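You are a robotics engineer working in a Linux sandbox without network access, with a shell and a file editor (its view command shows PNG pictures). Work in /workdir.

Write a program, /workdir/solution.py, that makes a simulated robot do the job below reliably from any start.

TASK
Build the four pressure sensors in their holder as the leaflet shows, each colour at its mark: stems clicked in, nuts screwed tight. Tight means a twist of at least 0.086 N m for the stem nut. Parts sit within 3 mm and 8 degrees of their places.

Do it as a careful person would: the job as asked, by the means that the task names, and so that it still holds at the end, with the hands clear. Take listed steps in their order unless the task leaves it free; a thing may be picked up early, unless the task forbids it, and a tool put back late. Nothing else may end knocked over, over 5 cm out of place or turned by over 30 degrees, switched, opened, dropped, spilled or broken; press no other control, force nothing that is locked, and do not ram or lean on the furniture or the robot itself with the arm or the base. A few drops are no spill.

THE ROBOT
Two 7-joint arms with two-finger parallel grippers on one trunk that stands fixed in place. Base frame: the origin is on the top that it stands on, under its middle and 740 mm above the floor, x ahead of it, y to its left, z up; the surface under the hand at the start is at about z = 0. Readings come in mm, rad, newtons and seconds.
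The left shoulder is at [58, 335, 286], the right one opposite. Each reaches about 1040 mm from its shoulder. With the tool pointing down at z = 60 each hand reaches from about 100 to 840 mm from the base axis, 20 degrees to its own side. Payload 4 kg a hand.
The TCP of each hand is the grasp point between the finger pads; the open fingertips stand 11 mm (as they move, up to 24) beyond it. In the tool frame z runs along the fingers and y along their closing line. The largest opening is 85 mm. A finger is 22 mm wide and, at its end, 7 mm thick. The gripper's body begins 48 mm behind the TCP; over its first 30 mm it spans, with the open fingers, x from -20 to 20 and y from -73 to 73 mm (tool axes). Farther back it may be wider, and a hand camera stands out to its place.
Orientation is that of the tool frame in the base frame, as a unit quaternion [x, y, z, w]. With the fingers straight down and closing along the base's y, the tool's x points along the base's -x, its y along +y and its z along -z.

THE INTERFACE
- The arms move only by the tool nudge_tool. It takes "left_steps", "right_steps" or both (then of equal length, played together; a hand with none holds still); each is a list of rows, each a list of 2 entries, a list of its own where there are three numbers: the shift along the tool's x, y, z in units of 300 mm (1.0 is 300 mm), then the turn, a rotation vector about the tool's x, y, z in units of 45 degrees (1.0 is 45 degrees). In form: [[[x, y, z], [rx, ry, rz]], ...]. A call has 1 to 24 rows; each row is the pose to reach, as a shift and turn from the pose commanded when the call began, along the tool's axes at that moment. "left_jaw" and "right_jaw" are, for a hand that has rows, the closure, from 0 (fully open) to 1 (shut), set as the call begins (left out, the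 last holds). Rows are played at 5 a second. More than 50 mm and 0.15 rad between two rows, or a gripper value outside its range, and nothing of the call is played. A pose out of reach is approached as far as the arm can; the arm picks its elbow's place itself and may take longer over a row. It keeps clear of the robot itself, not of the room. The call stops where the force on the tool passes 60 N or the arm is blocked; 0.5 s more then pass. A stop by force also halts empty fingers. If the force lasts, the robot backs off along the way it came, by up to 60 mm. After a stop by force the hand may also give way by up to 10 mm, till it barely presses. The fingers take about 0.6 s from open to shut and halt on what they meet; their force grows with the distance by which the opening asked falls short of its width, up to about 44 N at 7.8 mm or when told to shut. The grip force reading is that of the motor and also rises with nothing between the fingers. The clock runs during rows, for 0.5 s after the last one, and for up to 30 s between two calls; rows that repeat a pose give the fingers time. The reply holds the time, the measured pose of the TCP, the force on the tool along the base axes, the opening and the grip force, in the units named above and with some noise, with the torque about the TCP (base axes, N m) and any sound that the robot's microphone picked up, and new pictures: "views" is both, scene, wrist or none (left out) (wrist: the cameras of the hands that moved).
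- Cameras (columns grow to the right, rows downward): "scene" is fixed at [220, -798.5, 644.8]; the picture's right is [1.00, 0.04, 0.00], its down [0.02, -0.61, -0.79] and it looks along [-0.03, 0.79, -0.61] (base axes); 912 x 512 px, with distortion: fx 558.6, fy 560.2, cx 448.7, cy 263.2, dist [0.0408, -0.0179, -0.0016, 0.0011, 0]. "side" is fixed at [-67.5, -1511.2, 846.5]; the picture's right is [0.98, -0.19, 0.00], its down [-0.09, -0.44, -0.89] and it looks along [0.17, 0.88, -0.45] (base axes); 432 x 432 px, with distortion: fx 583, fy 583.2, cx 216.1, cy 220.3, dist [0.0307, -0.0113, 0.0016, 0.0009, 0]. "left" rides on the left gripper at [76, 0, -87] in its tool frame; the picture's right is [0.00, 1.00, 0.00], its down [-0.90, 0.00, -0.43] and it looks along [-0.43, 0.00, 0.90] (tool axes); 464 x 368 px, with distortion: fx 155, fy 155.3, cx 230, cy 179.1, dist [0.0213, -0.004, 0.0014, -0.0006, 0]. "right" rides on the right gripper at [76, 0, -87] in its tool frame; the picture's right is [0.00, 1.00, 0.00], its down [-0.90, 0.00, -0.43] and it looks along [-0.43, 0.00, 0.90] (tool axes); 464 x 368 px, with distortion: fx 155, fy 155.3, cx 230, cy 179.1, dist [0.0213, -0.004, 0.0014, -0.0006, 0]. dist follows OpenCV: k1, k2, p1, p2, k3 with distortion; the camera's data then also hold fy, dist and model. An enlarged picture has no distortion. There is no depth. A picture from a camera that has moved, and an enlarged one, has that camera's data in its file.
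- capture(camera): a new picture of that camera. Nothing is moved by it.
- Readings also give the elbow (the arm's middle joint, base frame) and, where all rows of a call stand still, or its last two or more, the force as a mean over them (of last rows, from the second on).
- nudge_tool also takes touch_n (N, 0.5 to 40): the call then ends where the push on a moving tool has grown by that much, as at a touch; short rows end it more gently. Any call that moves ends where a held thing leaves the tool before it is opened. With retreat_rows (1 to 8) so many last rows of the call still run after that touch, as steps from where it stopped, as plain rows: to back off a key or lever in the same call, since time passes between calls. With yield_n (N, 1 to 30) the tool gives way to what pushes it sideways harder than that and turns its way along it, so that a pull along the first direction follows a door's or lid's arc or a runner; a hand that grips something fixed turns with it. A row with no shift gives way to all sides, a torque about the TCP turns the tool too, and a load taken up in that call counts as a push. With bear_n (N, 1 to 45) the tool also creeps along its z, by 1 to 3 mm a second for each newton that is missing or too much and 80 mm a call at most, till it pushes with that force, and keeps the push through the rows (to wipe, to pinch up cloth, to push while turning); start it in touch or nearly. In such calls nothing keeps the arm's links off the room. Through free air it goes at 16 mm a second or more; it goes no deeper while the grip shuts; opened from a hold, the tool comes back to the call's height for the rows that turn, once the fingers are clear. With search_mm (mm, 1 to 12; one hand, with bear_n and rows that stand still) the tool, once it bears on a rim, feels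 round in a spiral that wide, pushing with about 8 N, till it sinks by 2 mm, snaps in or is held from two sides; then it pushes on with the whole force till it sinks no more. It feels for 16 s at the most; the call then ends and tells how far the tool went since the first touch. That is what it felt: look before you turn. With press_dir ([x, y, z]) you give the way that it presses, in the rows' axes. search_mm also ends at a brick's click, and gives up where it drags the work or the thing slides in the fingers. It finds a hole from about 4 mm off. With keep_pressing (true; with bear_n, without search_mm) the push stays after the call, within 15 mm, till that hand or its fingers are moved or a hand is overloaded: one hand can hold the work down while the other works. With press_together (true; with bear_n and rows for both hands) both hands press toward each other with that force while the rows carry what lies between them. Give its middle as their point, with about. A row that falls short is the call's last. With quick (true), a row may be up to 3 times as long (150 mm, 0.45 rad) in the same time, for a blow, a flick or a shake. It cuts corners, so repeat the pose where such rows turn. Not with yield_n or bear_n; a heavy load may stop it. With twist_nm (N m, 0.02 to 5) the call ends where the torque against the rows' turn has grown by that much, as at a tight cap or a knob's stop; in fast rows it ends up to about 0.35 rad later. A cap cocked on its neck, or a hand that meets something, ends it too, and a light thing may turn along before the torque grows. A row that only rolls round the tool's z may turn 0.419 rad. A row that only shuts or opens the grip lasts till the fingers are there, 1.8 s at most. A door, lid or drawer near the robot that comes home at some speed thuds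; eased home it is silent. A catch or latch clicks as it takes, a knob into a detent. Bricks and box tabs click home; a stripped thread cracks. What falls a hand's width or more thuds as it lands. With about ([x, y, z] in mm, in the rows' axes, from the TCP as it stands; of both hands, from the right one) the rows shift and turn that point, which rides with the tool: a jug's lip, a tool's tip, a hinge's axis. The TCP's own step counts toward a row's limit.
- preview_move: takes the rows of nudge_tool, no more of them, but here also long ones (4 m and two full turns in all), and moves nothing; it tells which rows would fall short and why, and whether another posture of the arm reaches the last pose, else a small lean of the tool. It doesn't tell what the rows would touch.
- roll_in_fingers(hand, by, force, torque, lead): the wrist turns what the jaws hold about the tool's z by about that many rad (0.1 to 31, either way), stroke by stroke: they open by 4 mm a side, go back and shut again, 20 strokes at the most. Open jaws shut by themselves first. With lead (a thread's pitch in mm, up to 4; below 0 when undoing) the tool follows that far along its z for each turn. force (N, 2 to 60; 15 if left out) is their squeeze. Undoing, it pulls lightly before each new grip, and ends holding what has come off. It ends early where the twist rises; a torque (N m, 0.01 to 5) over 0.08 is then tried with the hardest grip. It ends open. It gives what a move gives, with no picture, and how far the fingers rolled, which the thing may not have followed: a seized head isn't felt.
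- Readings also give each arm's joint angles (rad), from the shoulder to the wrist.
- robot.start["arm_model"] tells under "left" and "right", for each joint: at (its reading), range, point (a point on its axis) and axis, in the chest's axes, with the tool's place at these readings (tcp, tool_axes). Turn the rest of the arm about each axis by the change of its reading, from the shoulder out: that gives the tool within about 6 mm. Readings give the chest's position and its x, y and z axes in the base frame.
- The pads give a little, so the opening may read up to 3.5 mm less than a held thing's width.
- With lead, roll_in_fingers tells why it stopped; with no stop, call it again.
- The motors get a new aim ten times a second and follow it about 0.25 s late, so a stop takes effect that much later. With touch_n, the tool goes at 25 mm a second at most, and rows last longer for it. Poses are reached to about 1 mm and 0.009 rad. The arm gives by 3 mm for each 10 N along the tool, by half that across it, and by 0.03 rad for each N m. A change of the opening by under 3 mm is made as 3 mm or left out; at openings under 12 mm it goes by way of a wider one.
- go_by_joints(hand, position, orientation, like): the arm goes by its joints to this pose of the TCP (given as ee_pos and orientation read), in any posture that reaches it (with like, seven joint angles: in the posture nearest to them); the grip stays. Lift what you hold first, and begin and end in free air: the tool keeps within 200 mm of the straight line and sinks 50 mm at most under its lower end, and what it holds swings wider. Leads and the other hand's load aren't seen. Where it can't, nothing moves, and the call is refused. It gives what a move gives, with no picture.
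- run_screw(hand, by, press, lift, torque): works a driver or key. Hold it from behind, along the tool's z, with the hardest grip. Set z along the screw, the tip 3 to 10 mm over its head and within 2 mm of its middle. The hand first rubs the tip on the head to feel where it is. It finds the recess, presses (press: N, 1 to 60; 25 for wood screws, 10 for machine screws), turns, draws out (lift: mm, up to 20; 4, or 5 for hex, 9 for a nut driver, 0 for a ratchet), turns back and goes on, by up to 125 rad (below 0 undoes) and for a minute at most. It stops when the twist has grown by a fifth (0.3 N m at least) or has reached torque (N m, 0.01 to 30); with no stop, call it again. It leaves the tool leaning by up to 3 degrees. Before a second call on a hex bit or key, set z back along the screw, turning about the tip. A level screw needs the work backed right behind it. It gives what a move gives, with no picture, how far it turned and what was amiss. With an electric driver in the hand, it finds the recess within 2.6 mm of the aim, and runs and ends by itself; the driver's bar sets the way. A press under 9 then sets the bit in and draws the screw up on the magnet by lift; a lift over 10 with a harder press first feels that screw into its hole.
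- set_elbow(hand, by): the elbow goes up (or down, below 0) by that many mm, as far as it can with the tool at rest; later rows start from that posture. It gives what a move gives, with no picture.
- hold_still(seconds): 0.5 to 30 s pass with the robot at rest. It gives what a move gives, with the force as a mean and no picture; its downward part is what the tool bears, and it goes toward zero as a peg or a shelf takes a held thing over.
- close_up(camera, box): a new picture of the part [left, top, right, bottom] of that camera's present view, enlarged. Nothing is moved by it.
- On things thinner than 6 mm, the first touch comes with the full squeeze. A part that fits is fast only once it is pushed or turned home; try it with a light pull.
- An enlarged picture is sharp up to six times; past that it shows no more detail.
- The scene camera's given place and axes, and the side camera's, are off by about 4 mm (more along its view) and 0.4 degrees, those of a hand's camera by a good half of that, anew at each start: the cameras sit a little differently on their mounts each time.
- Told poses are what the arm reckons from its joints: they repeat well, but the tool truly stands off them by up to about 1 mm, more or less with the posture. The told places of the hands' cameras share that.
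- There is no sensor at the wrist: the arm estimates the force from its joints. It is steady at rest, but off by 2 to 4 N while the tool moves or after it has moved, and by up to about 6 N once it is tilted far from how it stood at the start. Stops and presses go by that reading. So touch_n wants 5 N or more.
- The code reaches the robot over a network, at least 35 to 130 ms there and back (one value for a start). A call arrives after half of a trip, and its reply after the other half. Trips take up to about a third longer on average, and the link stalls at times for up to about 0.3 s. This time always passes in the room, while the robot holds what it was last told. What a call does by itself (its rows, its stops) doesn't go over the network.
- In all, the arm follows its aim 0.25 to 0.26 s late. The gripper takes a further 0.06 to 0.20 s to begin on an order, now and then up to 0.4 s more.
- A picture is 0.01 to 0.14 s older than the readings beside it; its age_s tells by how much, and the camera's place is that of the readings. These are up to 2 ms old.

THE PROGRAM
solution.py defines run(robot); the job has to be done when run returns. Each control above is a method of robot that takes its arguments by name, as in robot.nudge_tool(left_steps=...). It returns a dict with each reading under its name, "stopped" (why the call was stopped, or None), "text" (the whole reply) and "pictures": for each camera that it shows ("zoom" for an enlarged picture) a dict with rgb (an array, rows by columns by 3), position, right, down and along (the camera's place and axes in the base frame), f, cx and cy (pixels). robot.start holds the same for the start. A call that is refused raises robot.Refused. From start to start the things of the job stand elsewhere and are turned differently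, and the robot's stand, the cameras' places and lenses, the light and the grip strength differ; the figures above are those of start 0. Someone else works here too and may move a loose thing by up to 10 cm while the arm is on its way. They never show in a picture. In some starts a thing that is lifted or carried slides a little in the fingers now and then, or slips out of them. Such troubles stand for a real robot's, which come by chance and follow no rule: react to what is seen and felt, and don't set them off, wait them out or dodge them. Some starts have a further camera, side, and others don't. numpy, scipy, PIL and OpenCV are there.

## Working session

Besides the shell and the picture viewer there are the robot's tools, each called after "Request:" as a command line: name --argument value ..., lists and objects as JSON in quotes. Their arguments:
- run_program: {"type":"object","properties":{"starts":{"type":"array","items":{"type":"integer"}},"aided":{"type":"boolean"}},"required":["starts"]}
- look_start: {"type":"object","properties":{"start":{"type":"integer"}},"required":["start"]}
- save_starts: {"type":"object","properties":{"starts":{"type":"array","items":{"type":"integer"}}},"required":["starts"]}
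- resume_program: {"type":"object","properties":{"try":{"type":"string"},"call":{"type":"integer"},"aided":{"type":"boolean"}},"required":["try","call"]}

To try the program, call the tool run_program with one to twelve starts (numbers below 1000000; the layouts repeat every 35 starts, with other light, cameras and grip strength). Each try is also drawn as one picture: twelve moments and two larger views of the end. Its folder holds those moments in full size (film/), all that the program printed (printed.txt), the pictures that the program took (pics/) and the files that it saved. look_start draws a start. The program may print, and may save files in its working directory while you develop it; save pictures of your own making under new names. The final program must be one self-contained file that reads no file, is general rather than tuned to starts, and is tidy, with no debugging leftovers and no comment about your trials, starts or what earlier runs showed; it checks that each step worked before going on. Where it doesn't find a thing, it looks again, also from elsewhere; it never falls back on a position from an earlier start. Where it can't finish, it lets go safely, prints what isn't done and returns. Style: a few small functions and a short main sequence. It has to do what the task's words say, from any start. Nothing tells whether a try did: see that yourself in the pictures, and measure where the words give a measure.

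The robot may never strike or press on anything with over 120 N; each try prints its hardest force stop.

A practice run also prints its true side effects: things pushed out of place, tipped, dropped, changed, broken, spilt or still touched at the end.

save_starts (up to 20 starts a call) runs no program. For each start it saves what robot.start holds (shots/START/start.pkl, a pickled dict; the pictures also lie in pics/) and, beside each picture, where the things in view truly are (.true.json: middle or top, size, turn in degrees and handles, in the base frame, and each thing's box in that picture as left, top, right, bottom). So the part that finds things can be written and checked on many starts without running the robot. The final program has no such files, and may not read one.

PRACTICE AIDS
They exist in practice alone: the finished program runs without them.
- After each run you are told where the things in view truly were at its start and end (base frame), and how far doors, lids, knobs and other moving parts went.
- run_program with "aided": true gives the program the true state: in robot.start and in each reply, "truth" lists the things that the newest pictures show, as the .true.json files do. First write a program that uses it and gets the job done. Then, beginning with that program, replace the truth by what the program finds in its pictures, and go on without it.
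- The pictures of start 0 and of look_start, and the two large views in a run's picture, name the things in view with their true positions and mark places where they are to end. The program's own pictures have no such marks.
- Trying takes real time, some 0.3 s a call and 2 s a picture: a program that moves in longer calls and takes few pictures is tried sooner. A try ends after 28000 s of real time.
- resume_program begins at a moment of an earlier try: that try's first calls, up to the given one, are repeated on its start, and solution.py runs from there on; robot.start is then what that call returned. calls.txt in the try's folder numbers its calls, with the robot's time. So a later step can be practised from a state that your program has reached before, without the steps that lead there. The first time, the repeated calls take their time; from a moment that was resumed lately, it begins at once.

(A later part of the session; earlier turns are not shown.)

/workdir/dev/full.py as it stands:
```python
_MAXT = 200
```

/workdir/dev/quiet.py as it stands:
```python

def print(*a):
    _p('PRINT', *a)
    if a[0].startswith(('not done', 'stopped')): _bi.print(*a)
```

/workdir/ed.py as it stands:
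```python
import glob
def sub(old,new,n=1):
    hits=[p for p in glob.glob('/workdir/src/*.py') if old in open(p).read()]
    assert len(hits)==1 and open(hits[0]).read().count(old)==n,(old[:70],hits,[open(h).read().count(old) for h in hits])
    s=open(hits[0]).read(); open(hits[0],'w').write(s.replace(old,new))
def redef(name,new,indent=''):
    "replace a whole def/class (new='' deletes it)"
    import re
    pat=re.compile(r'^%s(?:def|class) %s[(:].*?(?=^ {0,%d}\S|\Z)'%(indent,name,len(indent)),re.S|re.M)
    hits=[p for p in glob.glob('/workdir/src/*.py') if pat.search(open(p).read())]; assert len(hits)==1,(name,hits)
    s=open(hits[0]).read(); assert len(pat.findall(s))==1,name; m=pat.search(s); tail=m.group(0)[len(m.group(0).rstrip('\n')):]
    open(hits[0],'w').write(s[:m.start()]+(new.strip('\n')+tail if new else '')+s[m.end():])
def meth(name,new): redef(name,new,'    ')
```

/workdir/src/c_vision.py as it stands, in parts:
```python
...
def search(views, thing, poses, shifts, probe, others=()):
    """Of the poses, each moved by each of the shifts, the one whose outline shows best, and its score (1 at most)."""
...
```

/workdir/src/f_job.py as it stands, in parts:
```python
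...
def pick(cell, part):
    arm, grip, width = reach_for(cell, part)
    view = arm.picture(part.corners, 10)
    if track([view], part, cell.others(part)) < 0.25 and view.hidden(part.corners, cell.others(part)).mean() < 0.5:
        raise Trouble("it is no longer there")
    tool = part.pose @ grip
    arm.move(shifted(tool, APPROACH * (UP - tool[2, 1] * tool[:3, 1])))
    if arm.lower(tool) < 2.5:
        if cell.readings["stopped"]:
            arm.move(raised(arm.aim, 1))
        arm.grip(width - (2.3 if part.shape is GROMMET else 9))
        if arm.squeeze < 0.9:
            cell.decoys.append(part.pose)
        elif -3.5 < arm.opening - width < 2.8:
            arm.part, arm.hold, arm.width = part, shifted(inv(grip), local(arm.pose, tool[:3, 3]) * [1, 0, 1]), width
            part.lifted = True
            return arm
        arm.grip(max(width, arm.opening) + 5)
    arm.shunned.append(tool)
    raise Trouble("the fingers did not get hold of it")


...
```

```bash
cd /workdir && cat src/d_scene.py && cat src/a_geom.py
```

```text
# ---------------------------------------------------------------- finding things

LEVEL = freedom([10, 10, 0], [0, 0, 10])
EVERYWHERE = ((-60, 1200), (-780, 780))


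def patches(views, look, known, area=EVERYWHERE, height=8, step=3, level=0.5):
    """Connected groups of places at that height that have the look and are not covered by a known thing."""
    axes = [span(*limits, step) for limits in area]
    cells = grid(*axes, [height]).reshape(len(axes[0]), -1, 3)
    marked = np.zeros(cells.shape[:2], bool)
    for view in views:
        layer = view.layer(look)
        if look == "dark":
            width = int(30 * view.f / view.eye[2]) | 1
            layer = cv2.morphologyEx(layer, cv2.MORPH_TOPHAT, np.ones((width, width))) / 4
        found = view.sample(layer, cells) > level
        rays = unit(cells[found] - view.eye)
        found[found] = (rays[:, 2] < height / 400 - 0.6) & ~view.hidden(cells[found] + 2 * (height - 8) * rays, known)
        marked |= found
    for thing in known:
        marked[marked] = thing.distance(cells[marked]) > 4
    marked = cv2.morphologyEx(np.uint8(marked), cv2.MORPH_CLOSE, np.ones((3, 3)))
    count, labels = cv2.connectedComponents(marked)
    stout = cv2.erode(marked, np.ones((2, 2))) > 0
    return [cells[labels == label] for label in np.unique(labels[stout])]


def best_views(views, points):
    """The views that show any of the points from the camera place that looks on them most steeply."""
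    points = np.reshape(points, (-1, 3))
    showing = [view for view in views if view.shows(points).any()]

    def merit(view):
        alike = [other for other in showing if norm(other.eye - view.eye) < 85]
        shown = np.any([other.shows(points, 12) for other in alike], 0) & ~view.hidden(points)
        return unit(view.eye - points.mean(0))[2] + shown.mean(), alike

    return max(map(merit, showing), key=lambda pair: pair[0], default=(0, []))[1]


def neighbours(things, place):
    return [thing for thing in things if thing.distance(place[None])[0] < 60 + thing.shape.height]


def support(things, places):
    """The heights of the table, holder, block or sensor at four points closely round each place."""
    heights = np.arange(0.5, 26)
    columns = (places[:, None] * [1, 1, 0] + grid([-3, 3], [-3, 3], heights)).reshape(-1, 3)
    filled = np.zeros(len(columns), bool)
    for thing in things:
        if thing.shape in (HOLDER, BAR, SENSOR):
            filled |= thing.distance(columns) < 0
    return (filled.reshape(len(places), 4, -1) * (heights + 0.5)).max(2)


def turnings(shape, rest, step):
    period = 2 * np.pi / (shape.sides if abs(rest[2, 2]) > 0.99 else shape.ends)
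    return frame(turn(UP, span(0, period, step)[:-1])) @ rest


def sockets(things):
    """The poses in which a stem can stand."""
    holes = {BAR: [(x, 0, 7) for x in BAR_HOLES], SENSOR: [(0, 0, 8)]}
    return [thing.pose @ frame(origin=hole) for thing in things for hole in holes.get(thing.shape, [])]


def match_patch(views, part, rest, cells, others):
    """The score and pose of the part, resting in that way, that best explains a patch."""
    size = np.ptp(carried(rest, part.shape.corners)[:, :2], axis=0).max()
    views, place = best_views(views, cells), cells.mean(0) * [1, 1, 0]
    near = neighbours(others, place)
    matches = [search(views, part, [pose], grid(*[span(-6, 6, 2)] * 2, [0]), 3, near) for pose in sockets(near)
               if part.shape is STEM and norm(pose[:2, 3] - place[:2]) < 35]
    if views and norm(np.ptp(cells, axis=0)) > 0.45 * size:
        rays, middle = views[0].eye - cells, carried(rest, part.shape.middle)
        for floor in np.unique(support(near, cells).min(1)):
            spots = cells + rays * (floor + middle - cells)[:, 2:] / rays[:, 2:] - middle
            spots = spots[support(near, spots).min(1) == floor]
            if len(spots):
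                place = spots[norm(spots - spots.mean(0), axis=1).argmin()]
                poses = shifted(turnings(part.shape, rest, 9 / size), place)
                matches.append(search(views, part, poses, spots - place, 3, near))
    score, pose = best_of(matches, 0.3)
    if pose is None:
        return 0.0, None
    pose = search(views, part, [pose], grid(*[span(-4, 4, 1)] * 2, [0]), 1.5, near)[1]
    part = fit(views, part.at(pose), LEVEL, near, reaches=(2.5, 1.5))
    return (score + likeness(views, part, near, 1.5)) / 2 - 0.1 * (rest is not part.shape.rests[0]), part.pose


def comb(views, part, cells, others):
    """The matches of a part that is tried, resting in every way, at every place in the squares that hold the cells."""
    shifts = grid(*[span(-7.5, 7.5, 1)] * 2, [0])
    for place in np.unique((cells / 16).round() * [16, 16, 0], axis=0):
        showing, near = best_views(views, place + ring(8, 8, 4)), neighbours(others, place)
        floors = support(near, place + shifts)
        for rest, floor in product(part.shape.rests, np.unique(floors)):
            poses = shifted(turnings(part.shape, rest, 10 * DEG), place + floor * UP)
            score, pose = search(showing, part, poses, shifts[(floors == floor).any(1)], 0.9, near)
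            if score > 0.2 and all(other.distance(part.at(pose).middle[None]) > 0 for other in near):
                match = fit(showing, part.at(pose), LEVEL, near, (1.5, 1))
                if any(view.shows(match.corners).all() for view in showing):
                    yield 1.1 * likeness(showing, match, near, 0.6), match.pose


def best_of(matches, least=0.0):
    return max([(least, None), *matches], key=lambda match: match[0])


def track(views, thing, others, reach=5):
    """Corrects the pose of a thing that stands about where it was thought to; gives how well it shows there."""
    score, pose = search(views, thing, [thing.pose], grid(*[span(-reach, reach, 0.5)] * 2, [0]), 0.8, others)
    if score > 0.25:
        thing.pose = fit(views, thing.at(pose), freedom([3, 3, 0], [0, 0, 50 / thing.shape.radius]), others, (2, 1, 1)).pose
    return score


def lean(views, part, others):
    """A part seen from two places: level on its support, unless it is seen to lean on something."""
    level = fit(views, part, LEVEL, others)
    if all(other.distance(level.corners).min() > 3 for other in others if other.shape is not TABLE):
        return level
    spread = freedom([5] * 3, [10, 10, 10 * (part.shape.sides < ROUND)], level.pose[:3, :3])
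    free = fit(views, level, spread, others, (4, 3, 2, 1, 1))
    gain = likeness(views, free, others, 0.7) - likeness(views, level, others, 0.7)
    return free if gain > 0.1 and norm(free.corners[:, 2] - level.corners[:, 2], np.inf) > 6 else level


def facing(views, sensor):
    """How squarely the views look on a sensor's face; below 0 if they look on its back."""
    return np.mean([unit(local(sensor.pose, view.eye))[2] for view in views])


def labelled(views, sensor, others):
    return likeness(views, Thing(FACE, sensor.pose), others, 0.7) > 0.25


def settle(views, part, others):
    """The exact pose of a part, with a sensor's face or a nut's flange at the right end."""
    if part.shape is NUT:
        part = part.at(best_of([(0.1, part.pose), *comb(views, part, part.middle + ring(5, 0), others)])[1])
    part = lean(views, part, others)
    axis = part.pose[:3, 0] if abs(part.pose[2, 2]) > 0.7 else unit(UP - part.pose[2, 2] * part.pose[:3, 2] * (part.shape is SENSOR))
    ways = [part, part.at(frame(turn(axis, np.pi), part.middle) @ shifted(part.pose, -part.middle))]
    if part.shape is SENSOR:
        back, front = sorted(ways, key=lambda way: facing(views, way))
        part = front if labelled(views, front, others) else back
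    elif part.shape is NUT:
        part = max([lean(views, way, others) for way in ways], key=lambda way: likeness(views, way, others, 0.6))
    return part.pose


def coloured_matches(views, part, others, area):
    """Batches of matches, the likeliest first; those on things of its colour, where only a mishap takes it, count less."""
    alike = [other for other in others if other.shape.berth or other.colour == part.colour]
    steep = [other for other in alike if other.shape not in (MARK, SENSOR)]
    for known, perches, doubt in [(alike, (), 0), (steep, part.shape.perches, 0.18)][:1 + part.attempts]:
        groups = [cells for cells in patches(views, part.colour, known, area) if len(cells) < 900]
        for rest in *part.shape.rests, *perches:
            yield [(score - doubt, pose) for score, pose in (match_patch(views, part, rest, cells, others) for cells in groups)]


def rubber_matches(views, part, others, area):
    """Batches of matches: at dark patches on the table, then all over a small area or at faint patches in a large one."""
    known, small = [other for other in others if other.shape is not TABLE], np.ptp(area[0]) < 150
    for level in (0.5, 0.2)[:1 if small else 1 + part.attempts]:
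        for cells in patches(views, "dark", known, area, level=level):
            yield comb(views, part, cells, others)
    if small:
        yield comb(views, part, grid(*[span(low + 8, high - 8, 8) for low, high in area], [0]), others)


def find_part(views, part, others, decoys=(), area=EVERYWHERE):
    """The score and pose of the best match of a part within an area; matches at the decoys count less."""
    matches = []
    for batch in (rubber_matches if part.shape is GROMMET else coloured_matches)(views, part, others, area):
        matches += [(score - 0.15 * sum(gap_between(pose, decoy) < 25 for decoy in decoys), pose)
                    for score, pose in batch if pose is not None]
        if best_of(matches)[0] > 0.7:
            break
    return best_of(matches)


def tints(views, pose, look):
    """How much each mark of a holder at that pose has the look."""
    spots = carried(pose, grid(POCKETS, [MARK_ROW], [8.3])[:, None] + grid([-16, 16], span(-6, 6, 3), [0]))
    return np.max([np.nan_to_num(view.sample(view.layer(look), spots)) for view in views], 0).mean(1)


def find_holder(views):
    """The holder, as any two marks suggest it and all four confirm it."""
    marks = [cells.mean(0) for colour in COLOURS for cells in patches(views, colour, []) if 30 < len(cells) < 400]
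    matches, row = [], grid(POCKETS, [MARK_ROW], [8])
    for (first, last), (left, right) in product(permutations(marks, 2), combinations(row, 2)):
        if abs(norm(last - first) / norm(right - left) - 1) < 0.13:
            yaws = np.arctan2(*(last - first)[1::-1]) + span(-6, 6, 1.5) * DEG
            poses = frame(turn(UP, yaws), (first + last) / 2) @ frame(origin=-(left + right) / 2)
            shifts = grid(*[span(-14, 14, 2)] * 2, [0])
            matches.append(search(best_views(views, carried(poses[0], row)), Thing(POCKET_RIMS), poses, shifts, 2))
    pose = best_of([(score, pose) for score, pose in matches if score > 0.4 and tints(views, pose, "vivid").min() > 0.55])[1]
    return None if pose is None else fit(best_views(views, carried(pose, row)), Thing(HOLDER, pose), LEVEL).pose


def find_marks(views, holder):
    """The colours of the holder's marks, in the order of its pockets."""
    amounts = {colour: tints(views, holder.pose, colour) for colour in COLOURS}
    return max(permutations(COLOURS), key=lambda colours: np.trace([amounts[colour] for colour in colours]))


def find_leaflet(views, holder):
    """The leaflet, which stands behind the holder and faces it."""
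    leaflet = Thing(LEAFLET)
    poses = holder.pose @ frame(turn(UP, span(-40, 40, 3) * DEG), [0, 170, 0])
    shifts = grid(span(-360, 360, 10), span(-160, 160, 10), [0]) @ holder.pose[:3, :3].T
    return fit(views, leaflet.at(search(views, leaflet, poses, shifts, 9)[1]), 3 * LEVEL, reaches=(10, 6, 4)).pose


def find_wooden(views, shape, known):
    """The stem block or the carton, if it shows."""
    matches, step = [], shape.grain / 2
    for cells in patches(views, "wood", known, height=shape.height, step=step):
        place, showing = cells.mean(0) * [1, 1, 0], [view for view in views if view.shows(cells).any()]
        if len(cells) * step ** 2 > 3000:
            poses, shifts = shifted(turnings(shape, frame(), 2 * step / shape.radius), place), cells * [1, 1, 0] - place
            matches.append(search(showing, Thing(shape), poses, shifts, step, known))
    pose = best_of(matches, 0.42)[1]
    return None if pose is None else fit(best_views(views, carried(pose, shape.corners)), Thing(shape, pose), LEVEL,
                                         known, reaches=(2 * step, step, step / 2)).pose
"""Builds four pressure sensors in their holder: sensors, stems, grommets, nuts. Lengths in mm, angles in rad."""
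from contextlib import suppress
from dataclasses import dataclass, replace
from functools import cached_property, lru_cache
from itertools import combinations, cycle, islice, pairwise, permutations, product

import cv2
import numpy as np
from numpy.linalg import inv, norm
from scipy.spatial import ConvexHull
from scipy.spatial.transform import Rotation as Rot

X, Y, UP = np.eye(3)
DEG = np.pi / 180


# ---------------------------------------------------------------- geometry

def unit(v):
    v = np.asarray(v, float)
    return v / np.maximum(norm(v, axis=-1, keepdims=True), 1e-9)


def wrap(angle, period=2 * np.pi):
    return (angle + period / 2) % period - period / 2


def turn(axis, angle):
    """Rotation matrix about a unit axis; a stack of them for an array of angles."""
    k = np.cross(np.eye(3), axis)
    angle = np.asarray(angle, float)[..., None, None]
    return np.eye(3) + np.sin(angle) * k + (1 - np.cos(angle)) * (k @ k)


def frame(rotation=np.eye(3), origin=(0, 0, 0)):
    rotation, origin = np.asarray(rotation, float), np.asarray(origin, float)
    out = np.zeros(np.broadcast_shapes(rotation.shape[:-2], origin.shape[:-1]) + (4, 4))
    out[..., :3, :3], out[..., :3, 3], out[..., 3, 3] = rotation, origin, 1
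    return out


def carried(pose, points):
    """Points given in a frame (or a stack of frames), in the frame's parent."""
    return points @ np.swapaxes(pose[..., :3, :3], -1, -2) + pose[..., None, :3, 3]


def local(pose, points):
    return (points - pose[:3, 3]) @ pose[:3, :3]


def shifted(pose, shift):
    return frame(origin=shift) @ pose


def grid(*axes):
    return np.stack(np.meshgrid(*axes, indexing="ij"), -1).reshape(-1, len(axes)).astype(float)


def span(low, high, step):
    return np.linspace(low, high, int(np.ceil(abs(high - low) / step - 1e-6)) + 1)


def raised(pose, height):
    return shifted(pose, height * UP)


def spins(count):
    return frame(turn(UP, np.arange(count) * 2 * np.pi / count))


def angle_between(first, second):
    return np.arccos(np.clip((np.sum(first[..., :3, :3] * second[..., :3, :3], (-1, -2)) - 1) / 2, -1, 1))


def gap_between(first, second):
    return norm(first[..., :3, 3] - second[..., :3, 3], axis=-1)


def strides(first, second, stride):
    """How many rows it takes to get from one pose to another."""
    return np.maximum(gap_between(first, second) / stride, angle_between(first, second) / 0.13)


def between(first, last, shares):
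    shares, swing = np.asarray(shares)[..., None], Rot.from_matrix(first[:3, :3].T @ last[:3, :3]).as_rotvec()
    return frame(first[:3, :3] @ Rot.from_rotvec(shares * swing).as_matrix(), first[:3, 3] + shares * (last - first)[:3, 3])


def line(first, last, stride=25):
    """The rows of a straight move."""
    return between(first, last, np.linspace(0, 1, int(strides(first, last, stride)) + 2)[1:])


def cheapest(costs, penalty):
    """The least total of cost and penalty, and its index; penalties are worked out only as far as needed."""
    totals, known = np.array(costs, float), set()
    while np.isfinite(totals).any():
        index = np.unravel_index(totals.argmin(), totals.shape)
        if index in known:
            return totals[index], index
        known.add(index)
        totals[index] += penalty(*index)
    return np.inf, (None,) * totals.ndim


class Linkage:
    """An arm with its elbow on top. A posture holds its heading, shoulder, elbow and three wrist angles."""

    COMFORT = np.array([[-1.8, 0.38, 0.6, -1.7, 0.4, -2.5], [1.8, 1.5, 2.35, 1.7, 1.7, 2.5]])
    LEEWAY = np.array([[0.8, 0.22, 0.3, 0.8, 0.28, 0.4], [0.8, 0.5, 0.13, 0.8, 0.25, 0.4]])

    def __init__(self, model, chest):
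        joints = carried(chest, np.array([*model["point"][1::2], model["tcp"]]))
        self.shoulder, (self.upper, self.fore, self.hand) = joints[0], norm(np.diff(joints, axis=0), axis=1)
        self.roll_sign = -np.sign(model["axis"][0][2])

    def wrists(self, poses):
        return poses[..., :3, 3] - self.hand * poses[..., :3, 2]

    def postures(self, poses):
        x, y, z = np.moveaxis(self.wrists(poses) - self.shoulder, -1, 0)
        cosine = (x * x + y * y + z * z - self.upper ** 2 - self.fore ** 2) / (2 * self.upper * self.fore)
        heading, bend = np.arctan2(y, x), np.arccos(np.clip(cosine, -1, 1))
        lean = np.arctan2(np.hypot(x, y), z) - np.arctan2(self.fore * np.sin(bend), self.upper + self.fore * np.cos(bend))
        hand = turn(Y, -lean - bend) @ turn(UP, -heading) @ poses[..., :3, :3] @ turn(UP, np.pi)
        return np.stack([heading, lean, bend, np.arctan2(hand[..., 1, 2], hand[..., 0, 2]),
                         np.arccos(np.clip(hand[..., 2, 2], -1, 1)), np.arctan2(hand[..., 2, 1], -hand[..., 2, 0])], -1)

    def forward(self, postures):
        """The elbows' places and the tool's poses."""
        heading, lean, bend, twist, flex, roll = np.moveaxis(postures, -1, 0)
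        upper = turn(UP, heading) @ turn(Y, lean)
        fore = upper @ turn(Y, bend)
        hand = fore @ turn(UP, twist) @ turn(Y, flex) @ turn(UP, roll + np.pi)
        elbows = self.shoulder + self.upper * upper[..., 2]
        return elbows, frame(hand, elbows + self.fore * fore[..., 2] + self.hand * hand[..., 2])

    def strain(self, postures):
        """0 for a comfortable posture, 1 close to a joint's limit."""
        return np.maximum((self.COMFORT[0] - postures) / self.LEEWAY[0],
                          (postures - self.COMFORT[1]) / self.LEEWAY[1]).max(-1).clip(0)

    def spine(self, poses):
        """Points along the forearm and the outer half of the upper arm."""
        elbows, shares = self.forward(self.postures(poses))[0], np.linspace(0, 1, 6)[:, None, None]
        return np.vstack([elbows + shares * (self.wrists(poses) - elbows),
                          elbows + shares * (self.shoulder - elbows) / 2]).reshape(-1, 3)
```

```bash
cd /workdir && cat > tmp/a.py <<'E'
import re,glob,collections
c=collections.Counter(); e=collections.Counter()
for f in glob.glob('runs/029_*/log.txt'):
    cur=None;held=False
    for l in open(f):
        m=re.search(r'> build_in (.*)',l)
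        if m: cur=m.group(1); held=False
        if '> carry' in l: held=True
        if '_jaw' in l: held=False
        m=re.search(r'o([\d.]+) g(-?\d+)',l)
        if m and cur and 'grommet' in cur and float(m.group(1))<20:
            (c if held else e)[(round(float(m.group(1))*2)/2,m.group(2))]+=1
print(sorted(c.items())); print(sorted(e.items()))
E
python3 - < tmp/a.py; ./tb 029_start58 "PRINT" 40 2 1 170
```

```text
[((7.5, '4'), 3), ((14.5, '3'), 1), ((14.5, '4'), 1), ((15.0, '0'), 4), ((15.0, '2'), 2), ((15.0, '3'), 4), ((15.0, '4'), 6), ((15.0, '5'), 1), ((15.5, '1'), 2), ((15.5, '2'), 7), ((16.0, '1'), 3), ((16.0, '2'), 31), ((16.0, '3'), 4), ((16.5, '1'), 2), ((17.0, '10'), 1), ((17.5, '10'), 2), ((17.5, '11'), 6), ((17.5, '5'), 3), ((17.5, '6'), 6), ((17.5, '7'), 14), ((17.5, '8'), 9), ((17.5, '9'), 5), ((18.0, '11'), 4), ((18.0, '12'), 1), ((18.0, '14'), 2), ((18.0, '7'), 4), ((18.0, '8'), 4), ((18.0, '9'), 7)]
[((0.0, '22'), 3), ((0.0, '25'), 9), ((0.0, '26'), 9), ((0.0, '27'), 18), ((0.0, '28'), 1), ((0.0, '33'), 1), ((0.0, '34'), 2), ((5.0, '22'), 1), ((7.5, '4'), 1), ((13.0, '0'), 177), ((13.0, '1'), 3), ((13.5, '0'), 46), ((13.5, '1'), 3), ((14.0, '0'), 5), ((14.5, '4'), 1), ((15.0, '0'), 1), ((15.0, '3'), 3), ((15.0, '4'), 2), ((15.5, '2'), 4), ((16.0, '1'), 2), ((16.0, '2'), 15), ((16.0, '3'), 1), ((16.5, '1'), 1), ((18.0, '0'), 6), ((19.0, '0'), 6)]
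 71 81.1 < find_part red sensors nut 0.99,[237.4 -256.7 0. ] [237.4 -256.7 10.5] ax[0. 0. 1.] 
 71 81.1 < find_part yellow sensors nut 0.89,[225.8 -205.4 0. ] [225.8 -205.4 10.5] ax[0. 0. 1.] 
 71 81.1 < find_part green sensors nut 0.97,[130.1 -424.2 0. ] [130.1 -424.2 10.5] ax[0. 0. 1.] 
 71 81.1 < find_part blue sensors nut 0.94,[259.5 -164.9 0. ] [259.5 -164.9 10.5] ax[0. 0. 1.] 
 71 81.1 < find_part red sensors grommet 0.85,[215.9 109.9 -0. ] [215.9 109.9 4.5] ax[0. 0. 1.] cpu1.2
 71 81.1 < find_part yellow sensors grommet 0.91,[237.4 -2.3 0. ] [237.4 -2.3 4.5] ax[0. 0. 1.] cpu2.9
 71 81.1 < find_part green sensors grommet 0.86,[408.2 210.6 0. ] [408.2 210.6 4.5] ax[0. 0. 1.] cpu4.1
 71 81.1 < find_part blue sensors grommet 0.84,[445.9 47.7 0. ] [445.9 47.7 4.5] ax[0. 0. 1.] cpu4.0
 73 109.4 . nudge l 14 [413.8 58.3 119.5] F [-0.7 -0.2 0.6] Tz -0.01 o85.3 g0 
 75 110.9 . nudge l 4 [392.7 132.1 120. ] F [-0.6 -1.4 -0.1] Tz 0.00 o85.3 g0 
 78 115.3 . nudge l 15 [368.3 -26.1 120.6] F [-0.9 0.2 1.1] Tz -0.06 o85.3 g0 
 80 116.8 . nudge l 4 [291.9 -25.1 119.6] F [0.2 0.1 2. ] Tz -0.01 o85.3 g0 
 81 116.8 < track holder 0.93 [369.8 -30.3 7.5] ax[-0. -1. 0.] 
 81 116.8 > build_in red sensor
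 81 116.8 > inspect red sensor
 83 121.6 . nudge l 19 [527.4 335.4 366. ] F [0.3 -0.5 -0.2] Tz 0.04 o85.3 g0 
 84 123.0 . set_e l 0 {by: 300} [528. 335.8 365.4] F [-1.4 0.1 -0.8] Tz 0.03 o85.3 g0 
 86 127.8 . nudge r 20 [210.1 106.6 120.7] F [0.3 0.9 -0.4] Tz 0.18 o85.3 g0 
 88 129.3 . nudge r 4 [282.4 86. 119.9] F [-1. 0.2 -0.8] Tz 0.05 o85.3 g0 
 89 129.3 < track green sensor 0.64 [269.1 94.3 8.5] ax[-0.47 0.88 0. ] 
 89 129.3 < find_part red sensor 0.81,[265.2 170.6 0. ] [265.2 170.6 8.5] ax[0.92 0.4 0. ] 
 89 129.3 likeness 0.68
 89 129.3 < settle red sensor [265.1 170.7 0. ] [265.1 170.7 8.5] ax[0.92 0.4 0. ] 
 89 129.3 < inspect red sensor True 
 89 129.3 > pick red sensor
 89 129.3 > reach_for red sensor
 91 133.5 . nudge r 11 [264.5 171.2 69.5] F [0.3 0.7 0.8] Tz 0.03 o85.3 g0 
 92 134.8 . set_e r 0 {by: 300} [265.6 171.4 69.8] F [-0.3 1.2 0.5] Tz 0.02 o85.3 g0 
 93 136.4 . nudge r 3 {right_jaw: 0.55} [265.5 171.4 69.8] F [-0.2 1.2 0.4] Tz 0.01 o37.5 g0 
 93 136.4 < reach_for red sensor right,[0. 0. 31.4],26 
 93 136.4 tilt 0 q [1.25 0.79 0.12 1.48 -0.12 0.88 -0.67]
 94 136.4 < track red sensor 0.83 [263.5 170. 8.5] ax[-0.92 -0.4 0. ] 
 95 137.8 . nudge r 3 [263.1 169.2 69.5] F [0.3 1.2 0.9] Tz -0.01 o37.5 g0 
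 96 142.8 . nudge r 22 {touch_n: 6} [262.5 169.6 30.5] F [0.9 0.7 1.4] Tz 0.03 o37.5 g0 
 97 144.5 . nudge r 3 {right_jaw: 0.8} [262.9 169.8 30.8] F [0.8 0.7 1.5] Tz -0.03 o25.9 g28 
 97 144.5 < pick red sensor right 
 97 144.5 > carry 
 99 145.9 . nudge r 9 [305.9 134.2 70.8] F [-1. 0.7 -0.2] Tz -0.02 o16.7 g0 stopped in row 4 (right hand): the held thing left the tool
 100 147.5 . nudge r 3 {right_jaw: 0.67} [306.2 134.1 70.7] F [-1.1 0.2 -0.6] Tz 0.03 o27.5 g0 
 100 147.5 TROUBLE it slipped out of the fingers
 100 147.5 PRINT red sensor: it slipped out of the fingers
 100 147.5 > build_in red sensor
 100 147.5 > inspect red sensor
```

```bash
cd /workdir && cat > tmp/a.py <<'E'
from ed import *
sub("        if arm.squeeze < 0.9:\n","        if arm.squeeze < 0.9 or arm.opening < 1:\n")
E
python3 - < tmp/a.py; cp -r src old/src_c9; ./mk dev/full.py dev/quiet.py; df -h /workdir | tail -1; nproc
```

```text
stopped: smoke not done: everything calls 11 sim 0 real 0 cpu 1 {} 1593 solution.py
/dev/vda        252G  3.3G   78G   5% /
2
```

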